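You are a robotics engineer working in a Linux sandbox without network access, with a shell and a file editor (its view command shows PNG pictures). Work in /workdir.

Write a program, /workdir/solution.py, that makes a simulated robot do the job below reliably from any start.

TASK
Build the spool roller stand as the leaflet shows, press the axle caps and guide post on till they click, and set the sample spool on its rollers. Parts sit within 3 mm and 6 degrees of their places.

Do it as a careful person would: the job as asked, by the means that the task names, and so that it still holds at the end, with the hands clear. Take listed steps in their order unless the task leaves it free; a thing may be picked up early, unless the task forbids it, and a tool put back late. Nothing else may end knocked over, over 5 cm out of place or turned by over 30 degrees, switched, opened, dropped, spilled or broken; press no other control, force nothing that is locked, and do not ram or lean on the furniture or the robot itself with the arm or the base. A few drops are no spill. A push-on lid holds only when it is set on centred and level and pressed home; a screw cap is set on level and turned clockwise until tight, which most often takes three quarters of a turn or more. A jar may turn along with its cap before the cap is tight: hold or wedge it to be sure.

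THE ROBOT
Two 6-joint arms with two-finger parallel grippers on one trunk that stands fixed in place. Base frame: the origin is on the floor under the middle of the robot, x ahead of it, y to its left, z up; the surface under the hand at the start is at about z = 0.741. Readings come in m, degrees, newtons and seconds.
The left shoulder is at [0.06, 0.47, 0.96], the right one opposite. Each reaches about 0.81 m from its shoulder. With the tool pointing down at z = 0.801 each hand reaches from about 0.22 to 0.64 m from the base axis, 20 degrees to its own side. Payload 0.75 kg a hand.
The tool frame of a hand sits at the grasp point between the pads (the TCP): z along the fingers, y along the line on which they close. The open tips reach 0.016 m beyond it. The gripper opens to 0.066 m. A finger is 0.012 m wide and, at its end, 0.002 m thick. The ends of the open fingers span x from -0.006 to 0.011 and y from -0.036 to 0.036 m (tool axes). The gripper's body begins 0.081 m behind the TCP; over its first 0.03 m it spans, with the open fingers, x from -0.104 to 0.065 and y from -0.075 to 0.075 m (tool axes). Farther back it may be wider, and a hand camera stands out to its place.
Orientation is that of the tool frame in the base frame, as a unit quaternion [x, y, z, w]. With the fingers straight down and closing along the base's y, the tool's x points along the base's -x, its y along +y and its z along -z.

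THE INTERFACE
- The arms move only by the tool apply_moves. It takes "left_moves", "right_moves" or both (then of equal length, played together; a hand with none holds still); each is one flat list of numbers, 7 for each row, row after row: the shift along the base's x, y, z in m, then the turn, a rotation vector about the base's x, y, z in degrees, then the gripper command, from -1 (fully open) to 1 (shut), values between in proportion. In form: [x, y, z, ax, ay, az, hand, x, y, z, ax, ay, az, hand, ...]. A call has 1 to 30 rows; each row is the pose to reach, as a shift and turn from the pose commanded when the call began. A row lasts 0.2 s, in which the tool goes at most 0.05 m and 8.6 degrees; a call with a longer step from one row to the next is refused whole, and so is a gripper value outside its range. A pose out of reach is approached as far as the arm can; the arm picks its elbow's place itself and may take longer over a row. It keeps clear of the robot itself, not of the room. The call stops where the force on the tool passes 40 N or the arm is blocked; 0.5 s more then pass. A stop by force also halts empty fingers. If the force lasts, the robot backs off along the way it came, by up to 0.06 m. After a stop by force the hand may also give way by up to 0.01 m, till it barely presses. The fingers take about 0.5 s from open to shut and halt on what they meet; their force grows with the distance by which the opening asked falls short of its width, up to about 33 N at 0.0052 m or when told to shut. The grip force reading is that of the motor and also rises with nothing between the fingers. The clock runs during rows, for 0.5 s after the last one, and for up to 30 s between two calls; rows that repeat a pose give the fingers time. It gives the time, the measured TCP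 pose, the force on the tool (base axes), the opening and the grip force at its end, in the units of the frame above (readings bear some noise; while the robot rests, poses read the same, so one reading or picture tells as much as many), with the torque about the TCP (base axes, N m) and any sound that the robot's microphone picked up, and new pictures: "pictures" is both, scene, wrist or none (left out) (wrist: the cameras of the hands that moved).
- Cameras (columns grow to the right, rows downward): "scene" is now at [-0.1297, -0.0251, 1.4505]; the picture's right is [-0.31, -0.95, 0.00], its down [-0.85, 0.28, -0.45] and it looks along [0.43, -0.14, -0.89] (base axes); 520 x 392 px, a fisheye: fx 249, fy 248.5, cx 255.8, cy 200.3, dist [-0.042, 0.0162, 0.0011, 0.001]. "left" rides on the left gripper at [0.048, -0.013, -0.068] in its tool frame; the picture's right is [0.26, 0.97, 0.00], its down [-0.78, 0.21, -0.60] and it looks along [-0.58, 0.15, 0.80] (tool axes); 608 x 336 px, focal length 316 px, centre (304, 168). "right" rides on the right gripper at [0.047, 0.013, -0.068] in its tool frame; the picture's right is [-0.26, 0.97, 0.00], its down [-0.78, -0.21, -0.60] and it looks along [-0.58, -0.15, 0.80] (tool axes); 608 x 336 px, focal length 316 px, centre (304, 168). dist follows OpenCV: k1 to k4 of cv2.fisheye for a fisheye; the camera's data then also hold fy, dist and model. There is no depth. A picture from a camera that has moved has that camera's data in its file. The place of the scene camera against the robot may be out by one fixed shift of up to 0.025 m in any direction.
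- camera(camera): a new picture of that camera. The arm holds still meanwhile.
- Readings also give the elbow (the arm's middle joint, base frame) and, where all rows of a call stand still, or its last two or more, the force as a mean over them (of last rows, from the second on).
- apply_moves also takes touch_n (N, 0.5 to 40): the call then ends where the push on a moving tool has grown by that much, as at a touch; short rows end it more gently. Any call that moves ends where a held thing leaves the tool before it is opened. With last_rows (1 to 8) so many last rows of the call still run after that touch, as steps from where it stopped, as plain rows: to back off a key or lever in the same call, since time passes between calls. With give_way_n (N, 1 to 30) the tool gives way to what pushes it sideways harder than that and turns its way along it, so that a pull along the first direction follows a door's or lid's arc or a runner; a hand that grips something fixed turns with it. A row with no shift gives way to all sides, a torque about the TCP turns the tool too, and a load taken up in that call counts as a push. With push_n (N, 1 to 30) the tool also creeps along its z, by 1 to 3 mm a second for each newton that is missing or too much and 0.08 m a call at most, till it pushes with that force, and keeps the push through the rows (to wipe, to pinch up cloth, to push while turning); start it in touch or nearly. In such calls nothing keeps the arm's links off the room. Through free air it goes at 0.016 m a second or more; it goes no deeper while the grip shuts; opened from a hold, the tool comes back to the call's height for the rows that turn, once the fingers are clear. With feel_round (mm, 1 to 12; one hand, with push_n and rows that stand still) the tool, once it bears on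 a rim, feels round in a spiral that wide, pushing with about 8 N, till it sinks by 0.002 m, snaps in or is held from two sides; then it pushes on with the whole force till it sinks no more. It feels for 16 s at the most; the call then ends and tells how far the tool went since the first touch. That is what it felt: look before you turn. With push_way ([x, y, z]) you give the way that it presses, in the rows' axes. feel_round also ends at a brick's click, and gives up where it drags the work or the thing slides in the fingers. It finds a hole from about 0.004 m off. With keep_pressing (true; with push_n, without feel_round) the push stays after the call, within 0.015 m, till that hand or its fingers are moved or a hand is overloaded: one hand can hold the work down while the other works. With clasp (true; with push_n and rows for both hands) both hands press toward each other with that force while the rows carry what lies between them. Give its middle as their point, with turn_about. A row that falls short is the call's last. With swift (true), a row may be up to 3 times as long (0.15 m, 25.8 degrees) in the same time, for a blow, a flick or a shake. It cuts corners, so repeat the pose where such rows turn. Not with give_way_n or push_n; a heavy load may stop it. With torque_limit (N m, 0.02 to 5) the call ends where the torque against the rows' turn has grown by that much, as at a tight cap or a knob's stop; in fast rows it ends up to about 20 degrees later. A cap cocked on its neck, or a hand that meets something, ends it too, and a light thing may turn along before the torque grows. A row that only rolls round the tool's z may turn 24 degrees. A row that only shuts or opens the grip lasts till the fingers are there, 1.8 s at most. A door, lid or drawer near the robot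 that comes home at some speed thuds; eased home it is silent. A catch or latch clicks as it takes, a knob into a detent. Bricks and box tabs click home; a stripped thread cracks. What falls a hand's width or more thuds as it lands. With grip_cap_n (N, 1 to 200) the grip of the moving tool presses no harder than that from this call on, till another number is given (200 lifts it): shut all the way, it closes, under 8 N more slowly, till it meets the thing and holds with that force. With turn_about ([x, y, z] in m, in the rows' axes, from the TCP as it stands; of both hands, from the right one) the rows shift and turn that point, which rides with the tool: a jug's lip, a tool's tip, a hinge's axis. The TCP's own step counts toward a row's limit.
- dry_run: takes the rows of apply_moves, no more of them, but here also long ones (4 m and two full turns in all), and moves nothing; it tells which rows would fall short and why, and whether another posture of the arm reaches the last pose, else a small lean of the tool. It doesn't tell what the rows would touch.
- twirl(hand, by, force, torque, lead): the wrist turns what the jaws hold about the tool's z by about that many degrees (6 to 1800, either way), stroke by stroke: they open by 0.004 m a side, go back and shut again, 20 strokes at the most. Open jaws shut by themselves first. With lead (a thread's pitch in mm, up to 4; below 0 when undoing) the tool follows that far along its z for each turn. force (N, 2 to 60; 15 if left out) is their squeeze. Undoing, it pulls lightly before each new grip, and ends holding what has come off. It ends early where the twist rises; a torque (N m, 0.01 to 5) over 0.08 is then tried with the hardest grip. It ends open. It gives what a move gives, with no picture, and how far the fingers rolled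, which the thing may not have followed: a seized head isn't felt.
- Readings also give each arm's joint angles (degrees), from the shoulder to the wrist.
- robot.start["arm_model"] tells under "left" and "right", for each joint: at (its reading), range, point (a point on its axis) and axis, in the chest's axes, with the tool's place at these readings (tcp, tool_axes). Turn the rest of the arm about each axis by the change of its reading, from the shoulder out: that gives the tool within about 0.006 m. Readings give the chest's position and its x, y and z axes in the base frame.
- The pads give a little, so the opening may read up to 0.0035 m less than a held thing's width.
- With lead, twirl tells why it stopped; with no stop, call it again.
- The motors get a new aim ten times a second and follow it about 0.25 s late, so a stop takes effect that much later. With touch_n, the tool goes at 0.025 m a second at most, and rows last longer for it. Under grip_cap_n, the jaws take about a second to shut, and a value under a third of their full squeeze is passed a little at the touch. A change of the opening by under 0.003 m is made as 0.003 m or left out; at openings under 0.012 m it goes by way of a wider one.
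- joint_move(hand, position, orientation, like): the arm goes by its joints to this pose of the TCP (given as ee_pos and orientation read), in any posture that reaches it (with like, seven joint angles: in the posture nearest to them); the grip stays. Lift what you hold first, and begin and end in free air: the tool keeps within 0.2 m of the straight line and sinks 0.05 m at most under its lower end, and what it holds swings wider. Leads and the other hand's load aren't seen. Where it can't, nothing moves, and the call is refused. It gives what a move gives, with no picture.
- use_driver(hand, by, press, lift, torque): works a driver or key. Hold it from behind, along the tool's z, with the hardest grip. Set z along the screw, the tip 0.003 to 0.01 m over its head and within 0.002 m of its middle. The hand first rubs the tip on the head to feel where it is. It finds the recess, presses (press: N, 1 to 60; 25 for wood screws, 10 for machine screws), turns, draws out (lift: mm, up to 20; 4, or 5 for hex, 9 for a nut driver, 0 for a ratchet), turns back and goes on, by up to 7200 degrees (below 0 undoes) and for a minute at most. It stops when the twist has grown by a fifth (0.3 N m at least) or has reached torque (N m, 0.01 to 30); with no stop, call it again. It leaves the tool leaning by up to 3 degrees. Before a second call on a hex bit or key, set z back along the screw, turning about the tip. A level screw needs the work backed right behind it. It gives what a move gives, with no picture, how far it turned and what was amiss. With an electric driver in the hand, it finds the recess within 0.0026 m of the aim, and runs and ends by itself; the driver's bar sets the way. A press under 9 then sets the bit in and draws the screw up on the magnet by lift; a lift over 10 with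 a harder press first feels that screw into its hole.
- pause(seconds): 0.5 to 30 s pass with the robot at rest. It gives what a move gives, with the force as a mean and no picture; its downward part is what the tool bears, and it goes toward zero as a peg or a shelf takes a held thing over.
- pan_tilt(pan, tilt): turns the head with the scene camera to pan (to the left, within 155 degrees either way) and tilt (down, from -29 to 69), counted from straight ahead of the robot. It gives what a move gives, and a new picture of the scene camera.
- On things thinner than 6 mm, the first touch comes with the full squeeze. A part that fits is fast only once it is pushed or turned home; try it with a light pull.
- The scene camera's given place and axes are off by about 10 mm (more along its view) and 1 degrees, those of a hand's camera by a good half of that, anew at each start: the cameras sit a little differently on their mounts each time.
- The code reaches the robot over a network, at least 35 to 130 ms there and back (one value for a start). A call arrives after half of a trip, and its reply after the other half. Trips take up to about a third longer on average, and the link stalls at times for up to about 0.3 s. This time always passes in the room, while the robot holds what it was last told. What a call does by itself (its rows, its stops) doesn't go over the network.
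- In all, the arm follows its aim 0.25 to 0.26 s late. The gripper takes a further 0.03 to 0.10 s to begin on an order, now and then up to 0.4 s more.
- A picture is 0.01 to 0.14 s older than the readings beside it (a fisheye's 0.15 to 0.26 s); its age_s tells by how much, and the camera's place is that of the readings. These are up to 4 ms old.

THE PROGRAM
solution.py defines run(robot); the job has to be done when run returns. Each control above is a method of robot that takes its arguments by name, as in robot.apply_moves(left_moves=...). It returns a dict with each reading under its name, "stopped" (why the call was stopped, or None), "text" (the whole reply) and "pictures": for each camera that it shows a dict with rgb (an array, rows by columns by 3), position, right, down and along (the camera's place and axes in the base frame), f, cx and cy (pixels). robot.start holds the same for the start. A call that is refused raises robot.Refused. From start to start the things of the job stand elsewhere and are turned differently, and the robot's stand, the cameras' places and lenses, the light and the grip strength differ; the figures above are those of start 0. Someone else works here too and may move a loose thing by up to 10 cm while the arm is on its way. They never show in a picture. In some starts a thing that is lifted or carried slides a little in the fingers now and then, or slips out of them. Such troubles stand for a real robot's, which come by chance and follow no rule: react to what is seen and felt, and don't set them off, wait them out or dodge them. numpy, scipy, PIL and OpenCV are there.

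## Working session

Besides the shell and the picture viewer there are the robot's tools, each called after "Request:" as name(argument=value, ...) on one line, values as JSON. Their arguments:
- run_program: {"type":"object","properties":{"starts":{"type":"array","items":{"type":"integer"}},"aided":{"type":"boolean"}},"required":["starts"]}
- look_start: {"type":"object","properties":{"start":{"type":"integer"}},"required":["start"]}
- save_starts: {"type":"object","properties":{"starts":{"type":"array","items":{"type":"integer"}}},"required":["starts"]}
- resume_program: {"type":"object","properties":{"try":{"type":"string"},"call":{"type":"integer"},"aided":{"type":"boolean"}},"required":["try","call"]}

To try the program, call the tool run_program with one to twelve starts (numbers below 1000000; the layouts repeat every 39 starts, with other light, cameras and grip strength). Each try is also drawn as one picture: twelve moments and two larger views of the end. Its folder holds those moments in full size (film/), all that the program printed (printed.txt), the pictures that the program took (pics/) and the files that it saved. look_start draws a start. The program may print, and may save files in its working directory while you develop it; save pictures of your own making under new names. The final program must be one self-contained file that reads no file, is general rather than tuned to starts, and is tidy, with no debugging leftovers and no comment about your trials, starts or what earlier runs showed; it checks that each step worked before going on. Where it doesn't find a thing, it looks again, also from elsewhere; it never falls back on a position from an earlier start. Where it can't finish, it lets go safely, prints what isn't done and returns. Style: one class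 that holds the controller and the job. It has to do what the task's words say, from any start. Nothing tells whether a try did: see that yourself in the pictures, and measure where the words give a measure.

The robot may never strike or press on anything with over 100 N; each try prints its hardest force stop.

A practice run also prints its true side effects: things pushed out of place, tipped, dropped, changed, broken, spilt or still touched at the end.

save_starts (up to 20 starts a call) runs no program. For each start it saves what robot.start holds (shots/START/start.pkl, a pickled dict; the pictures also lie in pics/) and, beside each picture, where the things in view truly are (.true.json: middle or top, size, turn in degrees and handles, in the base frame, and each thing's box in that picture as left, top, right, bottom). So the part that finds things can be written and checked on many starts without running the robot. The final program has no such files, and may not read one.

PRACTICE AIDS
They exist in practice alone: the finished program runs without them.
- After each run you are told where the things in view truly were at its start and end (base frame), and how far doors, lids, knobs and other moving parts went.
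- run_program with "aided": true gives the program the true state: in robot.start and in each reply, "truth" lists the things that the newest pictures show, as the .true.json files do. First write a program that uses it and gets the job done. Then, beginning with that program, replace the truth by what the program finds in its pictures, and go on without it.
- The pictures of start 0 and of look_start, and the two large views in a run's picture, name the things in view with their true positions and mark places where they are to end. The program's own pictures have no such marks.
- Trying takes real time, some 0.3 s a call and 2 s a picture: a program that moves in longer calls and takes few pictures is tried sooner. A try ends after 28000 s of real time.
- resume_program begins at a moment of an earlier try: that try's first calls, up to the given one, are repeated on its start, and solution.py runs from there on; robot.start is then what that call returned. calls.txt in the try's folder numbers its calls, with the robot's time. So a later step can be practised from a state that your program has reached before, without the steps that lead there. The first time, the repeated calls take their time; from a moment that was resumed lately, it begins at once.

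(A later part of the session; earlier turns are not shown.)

```bash
cd /workdir && python3 - <<'E'
s=open('src/40_parts.py').read()
s=s.replace("""    'bearing', 'blue', make_shape(1, steel=[cylinder(10.9, -3.4, 3.4)], blue=[cylinder(9.4, -3.5, 3.5)]),""",
"""    'bearing', 'blue', make_shape(1, steel=[cylinder(10.9, -3.4, 3.4)],
                                  blue=[cylinder(9.4, s * 3.3, s * 3.5) for s in (1, -1)]),""")
open('src/40_parts.py','w').write(s)
s=open('src/50_vision.py').read()
a=s.index('def silhouette'); b=s.index('def grown')
s=s[:a]+'''def render(view, bodies):
    """A picture of (shape, pose) bodies, later ones in front: for each pixel its number in PALETTE."""
    image = np.zeros(view.hidden.shape, np.uint8)
    for shape, T in bodies:
        solids = [(*project(view, apply(T, corners)), paint) for corners, paint in zip(shape.solids, shape.colours)]
        for pixels, depths, paint in sorted(solids, key=lambda solid: -solid[1].mean()):
            if depths.mean() > 0:
                outline = cv2.convexHull(np.round(pixels * 8).astype(np.int32))
                cv2.fillConvexPoly(image, outline, PALETTE.index(paint), cv2.LINE_8, 3)
    return image


def placed(group, T):
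    return [(shape, T @ offset) for shape, offset in group]


'''+s[b:]
s=s.replace("TINTS = {","PALETTE = ['nothing', *HUES, 'black', 'grey', 'steel', 'unseen']\nTINTS = {")
s=s.replace("def unobstructed(view, points):","def unobstructed(view, points, bodies):").replace("    for shape, T in view.bodies:\n        near","    for shape, T in bodies:\n        near")
s=s.replace("def visible_edges(view, shape, T):","def visible_edges(view, shape, T, bodies):").replace("unobstructed(view, apply(T, shape.points[index]))","unobstructed(view, apply(T, shape.points[index]), bodies)")
s=s.replace("hidden=np.zeros(rgb.shape[:2], bool), bodies=[])","hidden=np.zeros(rgb.shape[:2], bool))")
s=s.replace('''def fit(sights, guess, prior, reaches=(12, 8, 5, 3, 2), start=None):
    """Fits one pose to (view, shape) pairs. The prior is the inverse covariance of the guess."""
    T = guess if start is None else start
    for reach in reaches:
        matches = []
        for view, shape in sights:
            edges = visible_edges(view, shape, T)
            matches.append((view, edges, *find_edges(view, edges, T, reach)))
''','''def fit(sights, guess, prior, reaches=(12, 8, 5, 3, 2), others=()):
    """Fits one pose to pairs of a view and a group of bodies. The prior is the inverse covariance of the guess."""
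    T = guess
    for reach in reaches:
        matches = []
        for view, group in sights:
            for number, (shape, offset) in enumerate(group):
                edges = visible_edges(view, shape, T @ offset, [*others, *placed(group[:number] + group[number + 1:], T)])
                edges.points = apply(offset, edges.points)
                matches.append((view, edges, *find_edges(view, edges, T, reach)))
''')
a=s.index('def certainty')
s=s[:a]+'''def certainty(spreads, T=np.eye(4), axes=None):
    """The inverse covariance of pose T from three spreads in millimetres and three in degrees.

    They count along the base's axes, or along and about the axes of the given frame.
    """
    rows = np.eye(6)
    if axes is not None:
        rows[:3, 3:] = np.cross(axes[:3, 3] - T[:3, 3], np.eye(3))
        rows = np.kron(np.eye(2), axes[:3, :3].T) @ rows
    rows /= (np.array(spreads) * np.repeat([MM, DEG], 3))[:, None]
    return rows.T @ rows


def search(view, group, poses, reach, seen, painted):
    """Slides each pose over the table by up to so many pixels, till the group's colours best cover the picture's."""
    margin, results = reach + 8, []
    seen = np.pad(seen, margin).astype(np.float32)
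    painted = {colour: np.pad(mask, margin) * seen for colour, mask in painted.items()}
    for T in poses:
        image = render(view, placed(group, T))
        x, y, w, h = cv2.boundingRect(image)
        if w < 2:
            continue
        window = np.s_[y:y + h + 2 * margin, x:x + w + 2 * margin]
        both, either = 0, 1
        for colour, mask in painted.items():
            stamp = np.pad(image[y:y + h, x:x + w] == PALETTE.index(colour), 8)
            common, shown, around = (cv2.matchTemplate(a[window], b.astype(np.float32), cv2.TM_CCORR)
                                     for a, b in ((mask, stamp), (seen, stamp), (mask, grown(stamp, 8))))
            both, either = both + common, either + 0.8 * shown + 0.2 * float(stamp.sum()) + around - common
        _, overlap, _, shift = cv2.minMaxLoc(both / either)
        middle = backproject(view, project(view, T[:3, 3])[0] + shift - reach, T[2, 3])
        results.append(Record(overlap=overlap, pose=pose(middle - T[:3, 3]) @ T))
    return sorted(results, key=lambda result: -result.overlap)


def detect(view, kind, group, rests, table, others):
    """Poses on the table that would explain the patches of a thing's colour in a view, the best first."""
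    colours = TINTS.keys() & {paint for shape, _ in group for paint in shape.colours}
    painted = {colour: has_colour(view.rgb, colour) for colour in colours}
    seen = ~view.hidden & ~grown(render(view, others) == PALETTE.index(kind.colour), 4)
    middle = np.vstack([apply(offset, corners) for shape, offset in group
                        for corners, paint in zip(shape.solids, shape.colours) if paint == kind.colour]).mean(0)
    apart = 40 if kind is BEARING_RACK else 3
    count, patches = cv2.connectedComponents(np.uint8(grown(painted[kind.colour] & seen, apart)))
    patches, results = patches * (painted[kind.colour] & seen), []
    for number, rest in product(np.argsort(-np.bincount(patches.ravel(), minlength=count)[1:])[:12] + 1, rests):
        pixels = np.argwhere(patches == number)[:, ::-1]
        point = backproject(view, pixels.mean(0), table + apply(rest, middle)[2])
        poses = pose(point) @ turns(Z, 36) @ pose(-apply(rest, middle)) @ rest
        areas = [(render(view, placed(group, T)) == PALETTE.index(kind.colour)).sum() for T in poses[::5]]
        if norm(point[:2]) < 0.9 and max(8, 0.25 * min(areas)) < len(pixels) < 2.5 * max(areas):
            found = [result for result in search(view, group, poses, 12 + apart, seen, painted) if result.overlap > 0.4]
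            for _ in range(3):
                results += found[:1]
                found = [result for result in found if norm(gap(result.pose, found[0].pose)[3:]) > 45 * DEG]
    return sorted(results, key=lambda result: -result.overlap)


'''
open('src/50_vision.py','w').write(s)
s=open('tools/dev.py').read()
s=s.replace("e=visible_edges(view,shape,T)","e=visible_edges(view,shape,T,[b for b in items if b[1] is not T])").replace("e=visible_edges(o.view,S,o.T)","e=visible_edges(o.view,S,o.T,getattr(o,'others',[]))")
open('tools/dev.py','w').write(s)
E
cat > tools/t_detect.py <<'E'
exec(open('/workdir/tools/dev.py').read())
V=pickle.load(open('/tmp/views.pkl','rb')); print(len(V))
N={'roller stand base':BASE,'bearing rack':BEARING_RACK,'axle rack':AXLE_RACK,'filament guide post':POST,'black axle cap':CAP}
import collections; R=collections.defaultdict(list)
for v,tr in V[::5]:
    z=[t for t in tr if t['name'] in N][0]['foot_top_z'][0]
    for n,k in N.items():
        g=[(k.shape,np.eye(4))]+[(kk.shape,T) for kk,T in k.holds]; t0=time.time()
        D=detect(v,k,g,k.rests[:1],z,[]); T=[pose([*t['centre'][:2],z],Z*(t['yaw']+180*(k is CAP))*DEG)@k.rests[0] for t in tr if t['name']==n]
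        vis=max([unobstructed(v,apply(t,k.shape.points),[]).mean() for t in T]+[0]); o=f'[{vis:.1f}'
        for d in D[:3]:
            f=fit([(v,g)],d.pose,certainty((20,20,1,.5,.5,10))); ok=any(norm(gap(t,f.pose)[:3])<.006 and (k in (POST,CAP) or abs(gap(t,f.pose)[5])<.1) for t in T)
            o+=f" {'+' if ok else '-'}{d.overlap*100:.0f}/{f.support*100:.0f}"
        if D or vis>.5: R[n].append(o+']')
        R['t'+n].append(time.time()-t0)
for n in N: print(n,np.max(R['t'+n]).round(1),' '.join(R[n][:14]))
E
python3 tools/t_detect.py
```

```text
150
roller stand base 0.5 [0.9 +83/97 -80/44 -65/9] [1.0 -89/25 +84/97 -65/6] [1.0 -79/54 -69/53 -68/8] [0.9 -86/28 +86/98 -64/5] [1.0 +92/99 -84/60 -64/11] [1.0 -90/27 +82/46 -65/6] [1.0 +94/100 -85/58 -65/8] [0.9 +92/100 -77/43 -64/7] [1.0 +92/99 -76/25 -64/12] [1.0 +85/99 -70/45 -63/8] [1.0 +91/100 -77/50 -63/15] [1.0 +92/100 -83/61 -65/14] [1.0 +94/100 -88/35 -64/7] [0.7 +90/99 -72/24 -69/8]
bearing rack 0.8 [0.8 -85/73 +54/74 -52/32] [1.0 -75/44 +68/74] [0.5 -91/80 +78/88 -44/23] [0.8 -83/67 -55/20 -54/23] [0.2 -66/39 -65/31 -50/25] [0.6] [0.7 -88/82 +79/95 -42/18] [0.6] [0.4 +84/92 -83/51 -43/16] [0.5] [0.8 -81/59 -67/21 -56/31] [0.4 -77/35 -73/94 -55/17]
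axle rack 2.4 [0.7 -46/18 -43/58 -43/14] [0.6] [0.6]
filament guide post 0.1 [0.5 +87/54 +87/54 +84/100] [0.5 +80/50 +80/50 +67/58] [0.8 +93/100 +93/100 +93/90] [1.0 +89/91 +89/91 +79/66] [1.0 +88/99 +88/99 +85/69] [1.0 +87/96 +87/96 +78/59] [1.0 +88/98 +88/98 +80/67] [0.3 +55/100 +55/100 +45/84] [1.0 +90/93 +90/93 +76/65] [1.0 +73/92 +73/92 +65/70] [0.3 -44/51 -44/51] [0.5 +77/100 +77/100 +62/80] [1.0 -78/60 -78/60 +75/71]
black axle cap 0.6 [0.0 -60/91 -60/91 -58/53] [0.0 -56/56 -56/56 -53/40] [0.0 -64/84 -64/84 -62/61] [0.0 -89/87 -89/87 -86/73] [0.0 -75/95 -75/95 -73/59] [0.0 -85/100 -85/100 -78/77] [0.0 -73/41 -73/41 -72/30] [0.0 -73/51 -73/51 -71/53] [0.0 -44/15 -44/15 -44/3] [0.8 -84/93 -84/93 -79/99] [0.0 -68/43 -68/43 -67/0] [0.0 -68/86 -68/86 -65/56] [1.0 +85/100 +85/100 +84/66] [0.0 -91/97 -91/97 -79/33]
```

```bash
cd /workdir && cat > src/70_control.py <<'E'
# ---------------------------------------------------------------- the controller and the job

OPEN = 66
PARKED = {side: at(330, y, 1040, Y * 180) for side, y in zip(HANDS, (420, -420))}
ON_TABLE = (20, 20, 0.3, 0.15, 0.15, 10)
ANYHOW = (30, 30, 30, 5, 5, 10)


class Builder:
    """Moves the arms, keeps track of the things on the table and works through the leaflet."""

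    def __init__(self, robot):
        self.robot, self.table, self.things, self.fence, self.heard = robot, 0.741, [], [], ''
        self.base, self.parts, self.outline, self.done = None, [], None, 0
        self.arms = {}
        for side in HANDS:
            picture = robot.start['pictures'][side]
            camera = frame(picture['position'], np.array(picture['along']), picture['down'])
            self.arms[side] = Record(
                side=side, mount=inv(forward(side, read_joints(side, robot.start))) @ camera, pose=np.eye(4),
                offset=np.zeros(6), sureness=np.diag(np.radians([1, 0.4, 0.6, 2, 1.5, 3]) ** -2),
                play=np.c_[np.zeros(6), FRICTION], doubt=np.array([np.eye(2) * (0.3 * f) ** 2 for f in FRICTION]),
                push=np.zeros(3), opening=OPEN, load=None)
        self.read(robot.start)

    # ------------------------------------------------------------ moving

    def other(self, arm):
        return self.arms[HANDS[arm.side == 'left']]

    def read(self, reply):
        self.reply = reply
        self.heard += reply['text'].lower()
        for side, arm in self.arms.items():
            before, arm.q = arm.pose, read_joints(side, reply) + arm.offset
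            arm.pose, arm.width = forward(side, arm.q), reply[side + '_grip_width']
            if arm.load:
                self.shift(arm.load, arm.pose @ inv(before) @ arm.load.pose)

    def command(self, arm, q, way):
        """The motor angles that bring the soft joints to q against weight, friction and the wanted push."""
        force = arm.push + Z * (arm.load.kind.weight if arm.load else 0)
        torques = jacobian(arm.side, q, apply(forward(arm.side, q), FINGERTIPS))[:3].T @ force
        return q - arm.offset - sag(arm.side, q) + torques / STIFFNESS + arm.play[:, 0] + way * arm.play[:, 1]

    def anchor(self, arm):
        """Sets the commanded pose outright, so that later rows start from a known one."""
        arm.aim = self.command(arm, arm.q, 0)
        T = forward(arm.side, arm.aim)
        self.read(self.robot.joint_move(hand=arm.side, position=T[:3, 3].tolist(),
                                        orientation=Rotation.from_matrix(T[:3, :3]).as_quat().tolist(),
                                        like=self.reply[arm.side + '_joint angles']))

    def send(self, paths):
        """Plays motor angles, a row each, for one arm or both."""
        count = max(map(len, paths.values()))
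        for first in range(0, count, 30):
            moves = {}
            for side, path in paths.items():
                arm, rows = self.arms[side], (path + path[-1:] * count)[first:min(count, first + 30)]
                steps = np.array([gap(forward(side, arm.aim), forward(side, aim)) for aim in rows])
                grip = np.full(len(rows), 1 - 2 * arm.opening / OPEN)
                moves[side + '_moves'], arm.aim = np.c_[steps[:, :3], steps[:, 3:] / DEG, grip].ravel().tolist(), rows[-1]
            self.read(self.robot.apply_moves(**moves))
            stopped = self.reply['stopped']
            if stopped:
                for side in paths:
                    self.arms[side].push = np.zeros(3)
                    self.anchor(self.arms[side])
                raise RuntimeError(f'the move was stopped ({stopped})')

    def drive(self, goals, free=True):
        """Moves arms straight to joint angles. In free air, what they miss by teaches their bias and friction."""
        paths, ways, spans = {}, {}, {}
        for side, q in goals.items():
            arm = self.arms[side]
            ways[side], spans[side] = np.sign(q - arm.q) * (abs(q - arm.q) > 0.02 * DEG), abs(q - arm.q).max()
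            first, last = self.command(arm, arm.q, ways[side]), self.command(arm, q, ways[side])
            shares = (1 - np.cos(np.linspace(0, np.pi, 3 + int(1.6 * row_count(side, first, last))))) / 2
            paths[side] = [*np.linspace(arm.aim, first, 2 + int(2 * row_count(side, arm.aim, first)))[1:],
                           *(first + np.outer(shares[1:], last - first)), last]
        self.send(paths)
        for side, q in goals.items() if free else ():
            arm, effect = self.arms[side], np.c_[abs(ways[side]), ways[side]]
            arm.doubt += np.diag([0.04 * DEG + 0.01 * min(spans[side], 0.4), 0.002 * min(spans[side], 0.4)]) ** 2
            link = np.einsum('jab,jb->ja', arm.doubt, effect)
            gain = link / ((link * effect).sum(1, keepdims=True) + (0.06 * DEG) ** 2)
            arm.play += gain * np.clip(q - arm.q, -DEG, DEG)[:, None]
            arm.doubt -= gain[:, :, None] * link[:, None]

    def joints_for(self, arm, T, focus):
        """Joint angles for a tool pose. A slight change is made without the elbow, and is exact at the focus."""
        q = inverse(arm.side, T)
        if abs(q[2] - arm.q[2]) < 0.8 * DEG:
            rows = jacobian(arm.side, q, focus) * np.repeat([1, 0.03], 3)[:, None]
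            q += (arm.q[2] - q[2]) * np.insert(-np.linalg.pinv(np.delete(rows, 2, 1)) @ rows[:, 2], 2, 1)
        return q

    def glide(self, arm, T, stride=15 * MM, within=np.inf, focus=None, free=True):
        """Moves the tool along a line in strides, then corrects till the focus is within so much of its place."""
        focus = apply(T, FINGERTIPS) if focus is None else focus
        start, step = arm.pose, gap(arm.pose, T)
        for share in np.linspace(0, 1, 2 + int(norm(step[:3]) / stride))[1:]:
            U = moved(start, step * share)
            self.drive({arm.side: self.joints_for(arm, U, focus)}, free)
        for attempt in range(12):
            if norm(apply(arm.pose @ inv(T), focus) - focus) < within * (1 + attempt / 10):
                break
            self.drive({arm.side: self.joints_for(arm, T, focus)}, free)

    def route(self, arm, goal):
        """Joint angles along the lowest way to a tool pose that touches nothing, or None."""
        loads = placed(self.group(arm.load), inv(arm.pose) @ arm.load.pose) if arm.load else []
        obstacles = self.bodies(arm.load) + self.fence + self.hand(self.other(arm))
        ends = np.array([apply(T, FINGERTIPS) for T in (arm.pose, goal)])
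        for height in 0, 0.08, 0.11, 0.15, 0.2, 0.26, 0.32:
            knots = [arm.q, inverse(arm.side, goal)]
            for T in arm.pose, goal:
                rise = self.table + height - T[2, 3]
                if rise > 0:
                    above = pose(rise * (Z + 0.25 * unit(SHOULDER[arm.side] - T[:3, 3]) * [1, 1, 0])) @ T
                    knots.insert(-1, np.clip(inverse(arm.side, above), JOINT_LOW, JOINT_HIGH))
            tools = (forward(arm.side, q) for a, b in zip(knots, knots[1:])
                     for q in np.linspace(a, b, 2 + int(2 * row_count(arm.side, a, b)))[1:])
            if all(is_clear(arm.side, T, round(arm.width / MM), obstacles, self.table,
                            min(15 * MM, 0.2 * norm(ends - apply(T, FINGERTIPS), axis=1).min()), loads) for T in tools):
                return knots[1:]
        return None

    def travel(self, arm, goal):
        knots = self.route(arm, goal)
        if knots is None:
            raise RuntimeError('there is no free way for the hand')
        for q in knots:
            self.drive({arm.side: q})

    def park(self, arm):
        if norm(gap(arm.pose, PARKED[arm.side])) > 0.05:
            self.travel(arm, PARKED[arm.side])

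    def set_fingers(self, arm, opening):
        """Opens the fingers to so many millimetres; 0 grips."""
        if opening != arm.opening:
            arm.opening = opening
            self.send({arm.side: [arm.aim] * 3})

E
python3 - <<'E'
s=open('/workdir/src/20_arm.py').read()
s=s.replace('''def read_joints(''','''def row_count(side, a, b):
    """How many rows of a moderate length lead from one set of joint angles to another."""
    tools = [forward(side, q) for q in np.linspace(a, b, 7)]
    steps = np.array([gap(T, U) for T, U in zip(tools, tools[1:])]).reshape(6, 2, 3)
    return 6 * (norm(steps, axis=2) / [40 * MM, 7.5 * DEG]).max()


def read_joints(''')
open('/workdir/src/20_arm.py','w').write(s)
E
cat > src/72_look.py <<'E'
    # ------------------------------------------------------------ what lies where

    def add(self, kind, T=np.eye(4), on=None):
        """Notes a thing, along with what a rack of its kind holds. It counts as lost until it is seen."""
        thing = Record(number=len(self.things), kind=kind, pose=T, on=on, lost=on is None)
        self.things.append(thing)
        for rider, offset in kind.holds:
            self.add(rider, T @ offset, thing)
        return thing

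    def family(self, thing):
        return [thing] + [rider for rider in self.things if rider.on is thing]

    def shift(self, thing, T):
        change = nudge(twist(T)) @ inv(thing.pose)
        for member in self.family(thing):
            member.pose = change @ member.pose

    def group(self, thing):
        """The shapes of a thing and of what lies on it, with their poses in its frame."""
        return [(member.kind.shape, inv(thing.pose) @ member.pose) for member in self.family(thing)]

    def bodies(self, *but):
        """Shape and pose of every thing whose place is known, but for these and what lies on them."""
        return [(thing.kind.shape, thing.pose) for thing in self.things
                if not (thing.on or thing).lost and thing not in but and not (thing.on and thing.on in but)]

    def hand(self, arm):
        return hand_bodies(arm.pose, round(arm.width / MM))

    # ------------------------------------------------------------ looking

    def look(self, arm):
        picture = self.robot.camera(camera=arm.side)['pictures'][arm.side]
        view = make_view(picture['rgb'], arm.pose @ arm.mount, picture['f'], (picture['cx'] - 0.5, picture['cy'] - 0.5))
        view.fingers, view.q, view.hand = finger_shape(round(arm.width / MM, 1)), arm.q, self.hand(self.other(arm))
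        view.hidden = grown(render(view, [(view.fingers, arm.pose)]), 3)
        return view

    def match(self, thing, views, guess, spreads, axes=None, reaches=(12, 8, 5, 3, 2)):
        """Fits a thing and what lies on it to views, with everything else in the way."""
        return fit([(view, self.group(thing), self.bodies(thing) + view.hand) for view in views], guess,
                   certainty(spreads, guess, axes), reaches)

    def viewpoints(self, arm, point, distance):
        """Tool poses whose camera sees a point between the fingertips from about so far, and their costs."""
        eye = frame(arm.mount[:3, 3], FINGERTIPS - arm.mount[:3, 3], Y)
        tools, costs = [], []
        for tilt, scale in product((8, 22, 36, 50, 60), (1, 1.25, 1.6, 2.1, 2.8)):
            eyes = turns(Z, 12)[:, None] @ at(turn=Y * (180 - tilt)) @ pose(-Z * distance * scale) @ turns(Z, 12)
            tools.append(pose(point) @ eyes.reshape(-1, 4, 4) @ inv(eye))
            costs.append(0.5 * strain(arm.side, tools[-1]) + (tilt / 60) ** 2 + 2 * (scale - 1))
        return np.vstack(tools), np.concatenate(costs)

    def go_first(self, arm, point, tools, costs, obstacles=()):
        """Travels to the cheapest viewpoint with room around it and a free line of sight; tells whether it did."""
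        solid = self.bodies() + self.fence + self.hand(self.other(arm)) + list(obstacles)
        screens = [(shape, inv(T)) for shape, T in solid if not touches(shape, apply(inv(T), [point]), 10 * MM)]
        for T in tools[np.argsort(costs)[:min(400, np.isfinite(costs).sum())]]:
            eye = apply(T, arm.mount[:3, 3])
            if (all(cast(shape, apply(U, eye), apply(U, [point])) > 1 for shape, U in screens)
                    and is_clear(arm.side, T, OPEN, solid, self.table, 25 * MM) and self.route(arm, T)):
                self.travel(arm, T)
                self.set_fingers(arm, OPEN)
                return True
        return False

    def view_of(self, point, distance, toward=np.zeros(3), obstacles=()):
        """A view of a point by whichever free hand gets the better one, if possible from this direction."""
        options = []
        for arm in [arm for arm in self.arms.values() if not arm.load]:
            tools, costs = self.viewpoints(arm, point, distance)
            costs += 0.1 * norm(inverse(arm.side, tools) - arm.q, axis=1)
            costs -= 4 * unit((tools @ arm.mount)[:, :3, 3] - point) @ toward
            options.append((arm, tools, costs))
        for arm, tools, costs in sorted(options, key=lambda option: option[2].min()):
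            if not self.other(arm).load:
                self.park(self.other(arm))
            if self.go_first(arm, point, tools, costs, obstacles):
                return self.look(arm)
        raise RuntimeError('no camera gets a view of the place')

    def overviews(self):
        """Views from high up: the middle of the table first, then its sides, then all from other angles."""
        for toward, y in product((0 * X, 0.4 * Y, -0.4 * Y), (0.14, -0.14, 0.42, -0.42)):
            yield self.view_of(np.array([0.42 - 0.1 * abs(y), y, self.table]), 0.42, toward)

    def sightings(self, thing, view, spreads=ON_TABLE, rests=1):
        """The fits of a thing to the patches of its colour in a view, the most convincing first."""
        guesses = detect(view, thing.kind, self.group(thing), thing.kind.rests[:rests], self.table,
                         self.bodies(thing) + view.hand)
        guesses = [guess for guess in guesses
                   if not any(touches(shape, [(inv(T) @ guess.pose)[:3, 3]], MM) for shape, T in self.fence)]
        fits = []
        for guess in guesses[:9]:
            found = self.match(thing, [view], guess.pose, spreads, reaches=(16, 12, 8, 5, 3, 2))
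            found.merit = found.support * found.shown ** 0.25 * guess.overlap ** 0.5
            if found.support > 0.6 and found.shown > 20:
                fits.append(found)
        return sorted(fits, key=lambda found: -found.merit)

    def find(self, thing, views, rests=1):
        """Looks for a thing in views, and takes a sighting for true once a second, closer view bears it out."""
        thing.on, thing.lost, tried = None, True, []
        for view in views:
            for sighting in self.sightings(thing, view, rests=rests):
                point = sighting.pose[:3, 3]
                if any(norm(point - other) < 15 * MM for other in tried):
                    continue
                tried.append(point)
                closer = self.view_of(point, 0.13 + 1.2 * thing.kind.shape.radius)
                for found in self.sightings(thing, closer, rests=rests):
                    if found.support > 0.75 and norm(found.pose[:3, 3] - point) < 15 * MM:
                        self.shift(thing, found.pose)
                        thing.lost = False
                        return
        raise RuntimeError(f'the {thing.kind.name} is nowhere to be seen')

    def refind(self, thing):
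        """Looks for a thing that is not where it was: around that place first, then everywhere."""
        thing.on, thing.lost = None, True
        point = np.r_[thing.pose[:2, 3], self.table]
        nearby = (self.view_of(point, 0.3, toward) for toward in (0 * X, -0.5 * X))
        self.find(thing, (view for views in (nearby, self.overviews()) for view in views), rests=None)

    def calibrate_camera(self, arm):
        """Finds how the camera sits on the hand from its pictures of the fingers."""
        sights = []
        for opening in 20, 44, OPEN:
            self.set_fingers(arm, opening)
            view = self.look(arm)
            view.camera, view.hidden = arm.mount, np.zeros_like(view.hidden)
            sights.append((view, [(view.fingers, np.eye(4))], []))
        found = fit(sights, np.eye(4), certainty((5, 5, 5, 0.6, 0.6, 0.6)), (50, 40, 30, 20, 12, 8, 4, 2, 2))
        arm.mount = inv(found.pose) @ arm.mount

    def circle_base(self, arm, distance, height, count):
        """Sees the base from postures as unlike as can be, with the fingertips above a height."""
        self.park(self.other(arm))
        point, seen = self.base.pose[:3, 3], []
        tools, costs = self.viewpoints(arm, point, distance)
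        costs[(tools[:, 2, 3] < self.table + height) | (tools[:, 2, 2] > -0.65)] = np.inf
        joints, novelty = inverse(arm.side, tools) * [2, 2, 2, 1, 2, 0.5], np.full(len(tools), 2.0)
        for _ in range(count):
            if self.go_first(arm, point, tools, costs - 2 * novelty):
                novelty = np.minimum(novelty, norm(joints - arm.q * [2, 2, 2, 1, 2, 0.5], axis=1))
                for found in self.sightings(self.base, self.look(arm), ANYHOW)[:1]:
                    if found.support > 0.8:
                        seen.append(Record(arm=arm, reading=arm.q - arm.offset, base=inv(arm.pose) @ found.pose,
                                           information=found.information))
        return seen

    def calibrate_arms(self, distance, height, count):
        """Finds the joints' offsets and the table's height that make all views of the base agree."""
        for _ in range(3):
            seen = [sight for arm in self.arms.values() for sight in self.circle_base(arm, distance, height, count)]
            if len(seen) >= count:
                offsets, sureness, base, misfit = solve_offsets(list(self.arms.values()), seen)
                if misfit < 2.5 * MM:
                    for arm, offset, sure in zip(self.arms.values(), offsets, sureness):
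                        arm.offset, arm.sureness = offset, sure
                    for thing in self.things:
                        thing.pose = pose(Z * (base[2, 3] - self.table)) @ thing.pose
                    self.table = base[2, 3]
                    self.shift(self.base, base)
                    self.read(self.reply)
                    return
            self.find_base()
        raise RuntimeError('the views of the base do not agree')

    def find_base(self):
        for view in self.overviews():
            for found in self.sightings(self.base, view, ANYHOW):
                if found.support > 0.8 and found.shown > 150:
                    self.shift(self.base, found.pose)
                    self.base.lost = False
                    return
        raise RuntimeError('the base is nowhere to be seen')

    def survey(self):
        """Calibrates cameras and arms, and finds the whole kit."""
        for arm in self.arms.values():
            self.anchor(arm)
            self.park(arm)
            self.calibrate_camera(arm)
        self.base = self.add(BASE)
        self.find_base()
        self.calibrate_arms(0.29, 0.19, 6)
        views = tee(self.overviews(), 5)
        axle_rack, bearing_rack = self.add(AXLE_RACK), self.add(BEARING_RACK)
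        self.find(axle_rack, views[0])
        self.find(bearing_rack, views[1])
        behind = frame(Z * self.table + self.base.pose[:3, 3] * [1, 1, 0], Z,
                       np.cross(Z, axle_rack.pose[:3, 3] - bearing_rack.pose[:3, 3]))
        depth = max(apply(inv(behind) @ T, shape.corners)[:, 1].max() for shape, T in self.bodies())
        self.fence = [(LEAFLET, behind @ pose(Y * (depth + 5 * MM)))]
        for kind, stream in zip((POST, CAP, CAP), views[2:]):
            self.find(self.add(kind), stream)
        self.outline = np.vstack([apply(T, shape.corners) for shape, T in self.bodies()])
        for step in STEPS:
            self.parts.append(next(thing for thing in self.things if thing.kind is step.kind and thing not in self.parts))

E
python3 - <<'E'
s=open('/workdir/src/50_vision.py').read()
s=s.replace('''def fit(sights, guess, prior, reaches=(12, 8, 5, 3, 2), others=()):
    """Fits one pose to pairs of a view and a group of bodies. The prior is the inverse covariance of the guess."""''',
'''def fit(sights, guess, prior, reaches):
    """Fits one pose to sights: a view, the group of bodies that it shows, and others that may be in the way."""''').replace("for view, group in sights:","for view, group, others in sights:")
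s+='''def solve_offsets(arms, sights):
    """The joint offsets under which all sights show one level base; also their certainty, the base and the misfit."""
    first = sights[0]
    base = twist(forward(first.arm.side, first.reading + first.arm.offset) @ first.base)
    guess = np.r_[arms[0].offset, arms[1].offset, base[[0, 1, 2, 5]]]
    prior, state = block_diag(arms[0].sureness, arms[1].sureness, np.zeros((4, 4))), guess.copy()
    for _ in range(8):
        base, normal, pull, misfits = pose(state[12:15], Z * state[15]), prior.copy(), prior @ (state - guess), []
        for sight in sights:
            side, columns = sight.arm.side, np.arange(6) + 6 * HANDS.index(sight.arm.side)
            q, rows = sight.reading + state[columns], np.zeros((6, 16))
            error = gap(base, forward(side, q) @ sight.base)
            rows[:, columns], rows[:, 12:] = jacobian(side, q, base[:3, 3]), -np.eye(6)[:, [0, 1, 2, 5]]
            weight = inv(inv(sight.information) + inv(certainty((0.3, 0.3, 0.3, 0.15, 0.15, 0.15))))
            weight /= 1 + error @ weight @ error / 30
            normal, pull = normal + rows.T @ weight @ rows, pull + rows.T @ weight @ error
            misfits.append(norm(error[:2]))
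        state -= np.linalg.solve(normal, pull)
    spread = inv(normal)
    return state[:12].reshape(2, 6), [inv(spread[k:k + 6, k:k + 6]) for k in (0, 6)], base, max(misfits)


'''
s=s.replace("    for _ in range(8):\n        base, normal","    for round_ in range(8):\n        base, normal").replace("weight /= 1 + error @ weight @ error / 30","weight /= 1 + (round_ > 2) * error @ weight @ error / 30")
open('/workdir/src/50_vision.py','w').write(s)
s=open('/workdir/src/10_head.py').read()
s=s.replace("from itertools import product","from itertools import product, tee").replace("from scipy.spatial","from scipy.linalg import block_diag\nfrom scipy.spatial")
open('/workdir/src/10_head.py','w').write(s)
E
cat > tools/hook.py <<'E'


# ======== DEV HOOK
import pickle, time, traceback, sys
np.set_printoptions(precision=2, suppress=True, linewidth=200)
U6 = np.repeat([MM, DEG], 3)
TN = {'roller stand base': BASE, 'bearing rack': BEARING_RACK, 'axle rack': AXLE_RACK, 'filament guide post': POST, 'black axle cap': CAP,
      'blue bearing': BEARING, 'flanged roller': ROLLER, 'steel axle': AXLE, 'small sample spool': SPOOL}
EV = []; CALLS = []; FITS = []; DRV = []; LAST = Record(truth=None, t=0)
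def ev(*a): EV.append(f'{len(CALLS):4d} {LAST.t:6.1f} ' + ' '.join(str(x) for x in a))
class Tap:
    def __init__(s, r): s.r = r; s.start = r.start; s.Refused = r.Refused
    def __getattr__(s, n):
        def f(**k):
            try: r = getattr(s.r, n)(**k)
            except s.Refused as e: CALLS.append((n, None, str(e))); ev('REFUSED', e); raise
            CALLS.append((n, None, r)); LAST.t = r.get('time', LAST.t)
            if n == 'camera': tr = r.get('truth'); LAST.truth = tr['things'] if isinstance(tr, dict) else tr
            for l in r['text'].split('\n'):
                if any(w in l.lower() for w in ('sound', 'click', 'thud', 'reach', 'stop', 'heard', 'clear')): ev('TEXT', l[:200])
            return r
        return f
def terr(kind, T):
    c = [t for t in LAST.truth or [] if TN.get(t['name']) is kind]
    if not c: return ''
    t = min(c, key=lambda t: norm(np.array(t['centre']) - T[:3, 3])); p = np.array(t['centre'])
    if kind in (BASE, BEARING_RACK, AXLE_RACK): p[2] = t['foot_top_z'][0]
    return f"err{((T[:3,3]-p)*1000).round(1)} yaw {np.arctan2(T[1,0],T[0,0])/DEG:.0f}/{t['yaw']} tilt {t['tilt']}"
def instrument():
    m0, d0, l0 = Builder.match, Builder.drive, Builder.look
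    def look(s, arm):
        v = l0(s, arm); v.call = len(CALLS) - 1; v.side = arm.side; v.tool = arm.pose; v.width = arm.width; return v
    def match(s, thing, views, guess, *a, **k):
        f = m0(s, thing, views, guess, *a, **k); who = sys._getframe(1).f_code.co_name
        FITS.append(dict(n=thing.number, views=[(v.call, v.side, v.camera, v.tool, v.width) for v in views], guess=guess, pose=f.pose, a=a, k=k, table=s.table, hands={h: (x.pose, x.width) for h, x in s.arms.items()},
                         things=[(t.kind.name, t.pose, t.on.number if t.on else None, t.lost) for t in s.things]))
        ev('fit' if who != 'sightings' else 'sfit', len(FITS) - 1, who, thing.kind.name, f'{f.support:.2f}/{f.shown}', 'd', (gap(guess, f.pose) / U6).round(1), terr(thing.kind, f.pose)); return f
    def drive(s, goals, free=True):
        q0 = {h: s.arms[h].q for h in goals}; d0(s, goals, free)
        for h, q in goals.items():
            a = s.arms[h]; DRV.append((len(CALLS), h, free, q0[h], q, a.q, a.play.copy(), a.push.copy(), a.aim + a.offset, sys._getframe(2).f_code.co_name, s.reply[h + '_contact_force'], a.width))
    Builder.match, Builder.drive, Builder.look = match, drive, look
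    def wrap(n):
        f0 = getattr(Builder, n)
        def f(s, *a, **k):
            ev('>', n, *[x.kind.name if hasattr(x, 'kind') else x.side if hasattr(x, 'side') else x for x in a if isinstance(x, (Record, int, float))]); r = f0(s, *a, **k)
            if n == 'set_fingers': EV[-1] += f' -> {a[0].width*1000:.1f}'
            if n == 'calibrate_arms': ev('cal', s.table, *[x.offset / DEG for x in s.arms.values()], terr(BASE, s.base.pose))
            return r
        setattr(Builder, n, f)
    for n in WRAP:
        if hasattr(Builder, n): wrap(n)
WRAP = 'find refind calibrate_arms pick deliver set_fingers release do_step relocate press_cap press_post verify recover inspect withdraw stage_base'.split()
def dump():
    open('ev.txt', 'w').write('\n'.join(EV) + '\n')
    pickle.dump(dict(calls=CALLS, fits=FITS, drv=DRV, start=LAST.start), open('log.pkl', 'wb'))
_print = print
def print(*a): ev('PRINT', *a); _print(*a)
_run = run
def run(robot):
    instrument(); LAST.start = robot.start; t0 = time.time()
    try: _run(Tap(robot))
    except Exception: print(traceback.format_exc()[-700:])
    finally: print(len(CALLS), 'calls', sum(c[0] == 'camera' for c in CALLS), 'pics', LAST.t, 's; real', round(time.time() - t0)); dump()
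E
cat > /tmp/tail.py <<'E'

def run(robot):
    b=Builder(robot); b.survey()
    for a in b.arms.values(): b.park(a)
    r=robot.pan_tilt(pan=0,tilt=50); r=robot.camera(camera='scene')
    for t in b.things:
        if not t.on: print(t.kind.name,terr(t.kind,t.pose))
E
cat src/[0-9]*.py /tmp/tail.py tools/hook.py > solution.py; python3 -c "import solution"
```

```text
(no output)
```

Request:
run_program(starts=[0], aided=true)

```text
start 0: the program ran to its end; ended at 248 s after 88 calls; force stops 0; side effects: none; picture: runs/019_start0/film.png
truly, at the start (base frame, m): roller stand base middle [0.49, -0.024, 0.754], turned 17.0 degrees; blue bearing middle [0.387, 0.23, 0.761], turned -175.0 degrees; blue bearing middle [0.394, 0.158, 0.761], turned -175.0 degrees; blue bearing middle [0.452, 0.236, 0.761], turned -175.0 degrees; blue bearing middle [0.458, 0.164, 0.761], turned -175.0 degrees; flanged roller middle [0.525, 0.207, 0.763], turned -175.0 degrees; flanged roller middle [0.594, 0.213, 0.763], turned -175.0 degrees; steel axle middle [0.35, -0.217, 0.759], turned -3.0 degrees; steel axle middle [0.403, -0.218, 0.759], turned -3.0 degrees; small sample spool middle [0.511, -0.218, 0.815], turned -2.0 degrees; black axle cap middle [0.423, 0.355, 0.75], turned 75.0 degrees; filament guide post middle [0.327, 0.022, 0.775], turned -114.0 degrees; axle rack middle [0.458, -0.217, 0.75], turned -92.0 degrees; bearing rack middle [0.495, 0.204, 0.752], turned -85.0 degrees; planet gear middle [0.514, -0.374, 0.754], turned -84.0 degrees; ring gear middle [0.411, -0.477, 0.753], turned -91.0 degrees
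truly, at the end (base frame, m): roller stand base middle [0.49, -0.024, 0.754], turned 17.0 degrees; blue bearing middle [0.387, 0.23, 0.761], turned -175.0 degrees; blue bearing middle [0.394, 0.158, 0.761], turned -175.0 degrees; blue bearing middle [0.452, 0.236, 0.761], turned -175.0 degrees; blue bearing middle [0.458, 0.164, 0.761], turned -175.0 degrees; flanged roller middle [0.525, 0.207, 0.763], turned -175.0 degrees; flanged roller middle [0.594, 0.213, 0.763], turned -175.0 degrees; steel axle middle [0.35, -0.217, 0.759], turned -3.0 degrees; steel axle middle [0.403, -0.218, 0.759], turned -3.0 degrees; small sample spool middle [0.511, -0.218, 0.815], turned -2.0 degrees; black axle cap middle [0.423, 0.355, 0.75], turned 75.0 degrees; black axle cap middle [0.287, 0.117, 0.75], turned 85.0 degrees; filament guide post middle [0.327, 0.022, 0.775], turned -114.0 degrees; gearbox base middle [0.473, -0.703, 0.779], turned -91.0 degrees; ring gear middle [0.411, -0.477, 0.753], turned -91.0 degrees; planet carrier middle [0.571, -0.548, 0.75], turned -61.0 degrees
Builder(robot); b.survey()
                      ~~~~~~~~^^
  File "solution.py", line 1039, in survey
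    self.find(axle_rack, views[0])
    ~~~~~~~~~^^^^^^^^^^^^^^^^^^^^^
  File "solution.py", line 1103, in f
    ev('>', n, *[x.kind.name if hasattr(x, 'kind') else x.side if hasattr(x, 'side') else x for x in a if isinstance(x, (Record, int, float))]); r = f0(s, *a, **k)
                                                                                                                                                     ~~^^^^^^^^^^^^
  File "solution.py", line 965, in find
    raise RuntimeError(f'the {thing.kind.name} is nowhere to be seen')
RuntimeError: the axle rack is nowhere to be seen

88 calls 32 pics 247.7 s; real 152
```

```bash
cd /workdir && wc -l src/*; grep -v "sfit" runs/019_start0/ev.txt | head -20; grep "sfit" runs/019_start0/ev.txt | awk '$7>0.7 || $8>0.7' | cut -c1-150 | head -30
cat > tools/pics.py <<'E'
# usage: pics.py RUN cols scale idx... (picture order index; a-b ranges)
exec(open('/workdir/tools/dev.py').read())
d=sorted(glob.glob(f'/workdir/runs/{sys.argv[1]}*'))[-1]; L=pickle.load(open(d+'/log.pkl','rb'))
P=[(i,c[2]) for i,c in enumerate(L['calls']) if c[0]=='camera']; ims=[]
for a in sys.argv[4:]:
    lo,hi=(a.split('-')*2)[:2]
    for i,r in P:
        if int(lo)<=i<=int(hi):
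            (n,p),=r['pictures'].items(); im=p['rgb'][...,::-1]; im=cv2.resize(im if n=='scene' else im[::-1,::-1],None,fx=float(sys.argv[3]),fy=float(sys.argv[3]),interpolation=cv2.INTER_AREA)
            cv2.putText(im,f'{i}{n[0]}',(3,14),0,.5,(0,0,255),1); ims.append(im)
mont(ims,int(sys.argv[2]))
E
python3 tools/pics.py 019 5 .55 15-88
```

```text
   73 src/10_head.py
   84 src/20_arm.py
   91 src/30_solids.py
  133 src/40_parts.py
  236 src/50_vision.py
   85 src/60_plan.py
  146 src/70_control.py
  202 src/72_look.py
 1050 total
   2    4.0 > set_fingers left 20 -> 19.8
   4    5.6 > set_fingers left 44 -> 43.7
   6    7.1 > set_fingers left 66 -> 65.9
  10   13.5 > set_fingers right 20 -> 20.2
  12   14.9 > set_fingers right 44 -> 44.3
  14   16.8 > set_fingers right 66 -> 66.1
  17   21.6 > set_fingers left 66 -> 65.9
  18   21.6 > calibrate_arms 0.29 0.19 6
  19   27.6 > set_fingers left 66 -> 65.9
  22   40.5 > set_fingers left 66 -> 65.9
  24   45.2 > set_fingers left 66 -> 65.9
  26   49.8 > set_fingers left 66 -> 65.9
  29   59.4 > set_fingers left 66 -> 65.9
  33   78.4 > set_fingers left 66 -> 65.9
  37   95.7 > set_fingers right 66 -> 66.1
  40  108.6 > set_fingers right 66 -> 66.1
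  44  125.5 > set_fingers right 66 -> 66.1
  48  140.2 > set_fingers right 66 -> 66.1
  50  146.2 > set_fingers right 66 -> 66.1
  53  155.5 > set_fingers right 66 -> 66.1
  18   21.6 sfit 0 sightings base 0.98/310 d [-11.5  10.3  22.9  -5.1   0.5  -2.8] err[ -5.8 -35.5  22.9] yaw 17/17.0 tilt 0
  18   21.6 sfit 1 sightings base 0.55/323 d [-19.8  27.9  44.4   2.   -3.2  -1.5] err[-15.1 -18.3  44.4] yaw -162/17.0 tilt 0
  18   21.6 sfit 2 sightings base 0.25/251 d [-6.5  2.1  3.8 -1.9  1.6  3.9] err[-10.4 -44.8   3.8] yaw 154/17.0 tilt 0
  20   27.6 sfit 3 sightings base 0.97/316 d [-4.  -1.  13.3 -4.3  0.3 -0.8] err[  1.2 -15.7  13.3] yaw 19/17.0 tilt 0
  20   27.6 sfit 4 sightings base 0.48/305 d [-4.3  0.3 21.3  3.9 -3.7 -0. ] err[  1.  -16.1  21.3] yaw -160/17.0 tilt 0
  20   27.6 sfit 5 sightings base 0.14/300 d [ 6.9 -2.2 -5.9 -2.7  1.9 -7.4] err[ 14.9 -16.3  -5.9] yaw 63/17.0 tilt 0
  23   40.5 sfit 6 sightings base 0.99/265 d [-1.2  6.   9.6 -4.3  1.1 -3.1] err[ -8.  -20.8   9.6] yaw 17/17.0 tilt 0
  23   40.5 sfit 7 sightings base 0.35/296 d [ 1.9 -1.8 17.1  3.  -1.  -2.5] err[ -7.9 -20.   17.1] yaw -162/17.0 tilt 0
  23   40.5 sfit 8 sightings base 0.08/295 d [ 4.9  0.1  0.6 -3.8  1.9  3.9] err[ -5.2 -27.6   0.6] yaw -26/17.0 tilt 0
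  25   45.2 sfit 9 sightings base 0.89/319 d [-5.9  8.9 11.  -4.5  1.4 -2.2] err[ -8.8 -17.   11. ] yaw 18/17.0 tilt 0
  25   45.2 sfit 10 sightings base 0.43/320 d [-11.6  13.5  30.4   1.1   1.2  -1.4] err[-16.2   1.2  30.4] yaw -161/17.0 tilt 0
  25   45.2 sfit 11 sightings base 0.15/327 d [-8.5 17.4 19.6 -1.4 -7.9  5. ] err[-9.5 -7.8 19.6] yaw -25/17.0 tilt 0
  27   49.8 sfit 12 sightings base 0.99/278 d [ 0.   1.2  1.1 -4.3  1.5 -3.6] err[-12.9 -23.3   1.1] yaw 16/17.0 tilt 0
  27   49.8 sfit 13 sightings base 0.75/234 d [ 1.   3.8 -1.4 -4.5  1.5 -3.7] err[-24.3  15.   -1.4] yaw -164/17.0 tilt 0
  27   49.8 sfit 14 sightings base 0.22/222 d [-3.7  0.4  3.7 -4.5  3.   7. ] err[-31.7   9.6   3.7] yaw -103/17.0 tilt 0
  30   59.4 sfit 15 sightings base 0.97/314 d [ 2.7 -0.8 18.  -4.7 -0.1 -1. ] err[  6.1 -17.6  18. ] yaw 19/17.0 tilt 0
  30   59.4 sfit 16 sightings base 0.56/307 d [ 0.6  1.1 10.4  0.8  6.5 -1.3] err[  5.1 -17.8  10.4] yaw -161/17.0 tilt 0
  30   59.4 sfit 17 sightings base 0.15/302 d [ 5.1 -5.2 -0.9  1.1  3.2  8.3] err[  5.3 -23.4  -0.9] yaw -22/17.0 tilt 0
  34   78.4 sfit 18 sightings base 0.94/326 d [-1.7  1.4  5.6 -4.   1.8 -2.6] err[-11.7 -15.4   5.6] yaw 17/17.0 tilt 0
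  34   78.4 sfit 19 sightings base 0.51/308 d [-0.4 -0.1 16.5  6.  -5.6 -2.1] err[-11.3 -16.1  16.5] yaw -162/17.0 tilt 0
  34   78.4 sfit 20 sightings base 0.14/314 d [-13.2   1.8  26.9  -0.8   0.8   1.9] err[-23.6 -10.1  26.9] yaw 152/17.0 tilt 0
  38   95.7 sfit 21 sightings base 0.94/317 d [-0.9 -1.3  4.8  2.1  0.3 -3.2] err[3.1 8.8 4.8] yaw 17/17.0 tilt 0
  38   95.7 sfit 22 sightings base 0.66/310 d [ 0.7 -4.7  3.6  4.8 -1.9 -3.4] err[3.4 8.7 3.6] yaw -163/17.0 tilt 0
  38   95.7 sfit 23 sightings base 0.17/286 d [-6.3 -2.3  9.8 -0.7  2.2  7. ] err[-1.9 10.9  9.8] yaw 157/17.0 tilt 0
  41  108.6 sfit 24 sightings base 0.97/277 d [ 0.9  1.5  0.1  0.9  1.1 -2.4] err[-4.2  6.1  0.1] yaw 18/17.0 tilt 0
  41  108.6 sfit 25 sightings base 0.63/273 d [ 0.9  0.6  0.7 -0.7  2.8 -2.4] err[-4.8  5.9  0.7] yaw -162/17.0 tilt 0
  41  108.6 sfit 26 sightings base 0.14/290 d [  3.    9.8 -22.4  -0.5  -1.4  -0.2] err[  7.5  10.2 -22.4] yaw -30/17.0 tilt 0
  45  125.5 sfit 27 sightings base 0.94/317 d [-2.  -1.   5.   1.  -0.6 -4.5] err[ 9.1 -1.3  5. ] yaw 15/17.0 tilt 0
  45  125.5 sfit 28 sightings base 0.60/309 d [-0.9  2.1 -9.2  9.2  0.4  5.5] err[ 8.6  2.3 -9.2] yaw -165/17.0 tilt 0
  45  125.5 sfit 29 sightings base 0.17/326 d [ 2.8 -1.1 14.9 -0.7  3.4 -3.5] err[ 7.8  3.9 14.9] yaw -123/17.0 tilt 0Traceback (most recent call last):
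  File "/workdir/tools/pics.py", line 2, in <module>
    exec(open('/workdir/tools/dev.py').read())
    ~~~~^^^^^^^^^^^^^^^^^^^^^^^^^^^^^^^^^^^^^^
  File "<string>", line 2, in <module>
  File "/workdir/src/72_look.py", line 3
    def add(self, kind, T=np.eye(4), on=None):
IndentationError: unexpected indent
```

View /workdir/v/a.png

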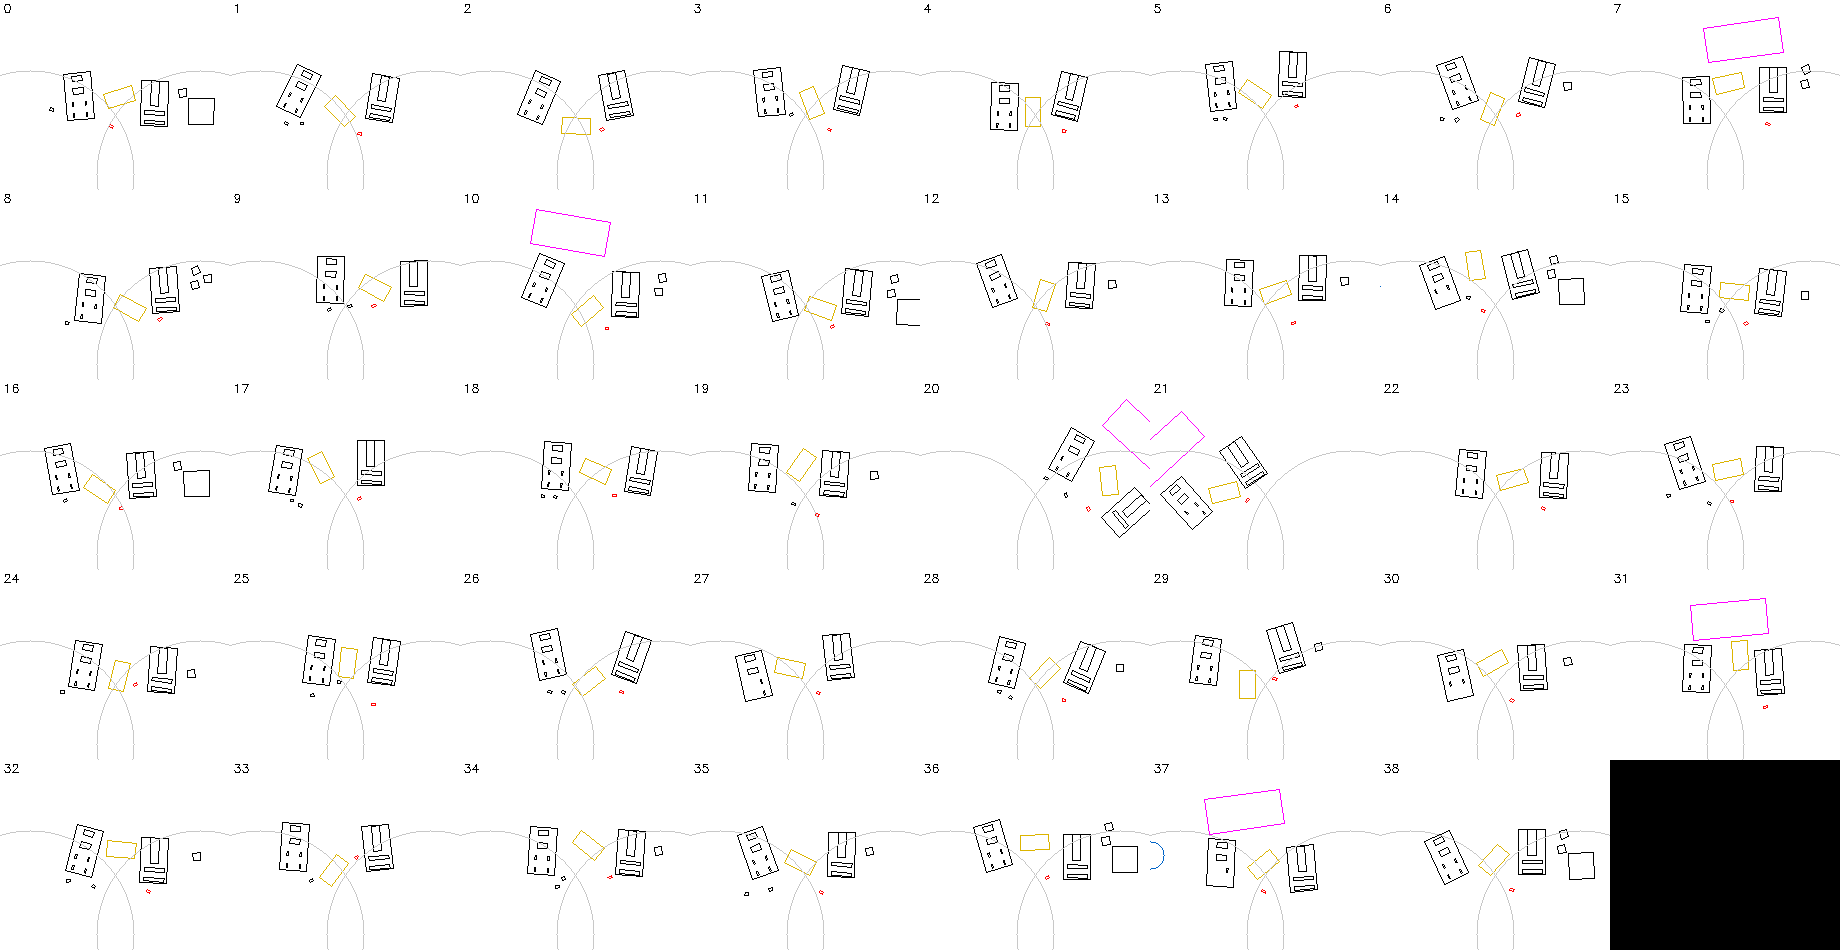

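```bash
cd /workdir && python3 - <<'E'
s=open('tools/dev.py').read()
s=s.replace("for f in sorted(glob.glob('/workdir/src/[0-9]*.py')): exec(compile(open(f).read(),f,'exec'))","import os; os.environ['OPENBLAS_NUM_THREADS']='1'\n_src=''.join(open(f).read() for f in sorted(glob.glob('/workdir/src/[0-9]*.py'))); open('/tmp/all.py','w').write(_src); exec(compile(_src,'/tmp/all.py','exec'))\nif os.path.exists('/workdir/v/a.png'): os.remove('/workdir/v/a.png')")
open('tools/dev.py','w').write(s)
E
grep " cal " runs/019_start0/ev.txt; grep "axle rack" runs/019_start0/ev.txt | head -5; python3 tools/pics.py 019 4 .55 54-78
```

```text
  54  155.5 cal 0.7414487272359364 [-0.63  0.18  0.39  3.56  2.38 -0.58] [ 0.98  0.04 -0.11 -1.45  1.08  1.14] err[-6.2  3.5  0.4] yaw 17/17.0 tilt 0
  54  155.5 > find axle rack
  60  173.1 sfit 39 sightings axle rack 0.30/374 d [-4.6 -6.3 -0.  -0.  -0.  -4.2] err[ 96.4 -24.6   0.4] yaw 76/-92.0 tilt 0
  60  173.1 sfit 40 sightings axle rack 0.81/734 d [ 1.4  2.  -0.5  0.  -0.1 -1.2] err[-5.1  2.6 -0. ] yaw -91/-92.0 tilt 0
  62  177.1 sfit 41 sightings axle rack 0.69/607 d [ 1.4 -0.7 -0.5  0.1  0.  -1.2] err[-5.5  2.9 -0.1] yaw -91/-92.0 tilt 0
  62  177.1 sfit 42 sightings axle rack 0.41/693 d [ 2.7 -3.3 -0.2  0.1 -0.3 -1. ] err[106.3   0.6   0.3] yaw 89/-92.0 tilt 0
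```

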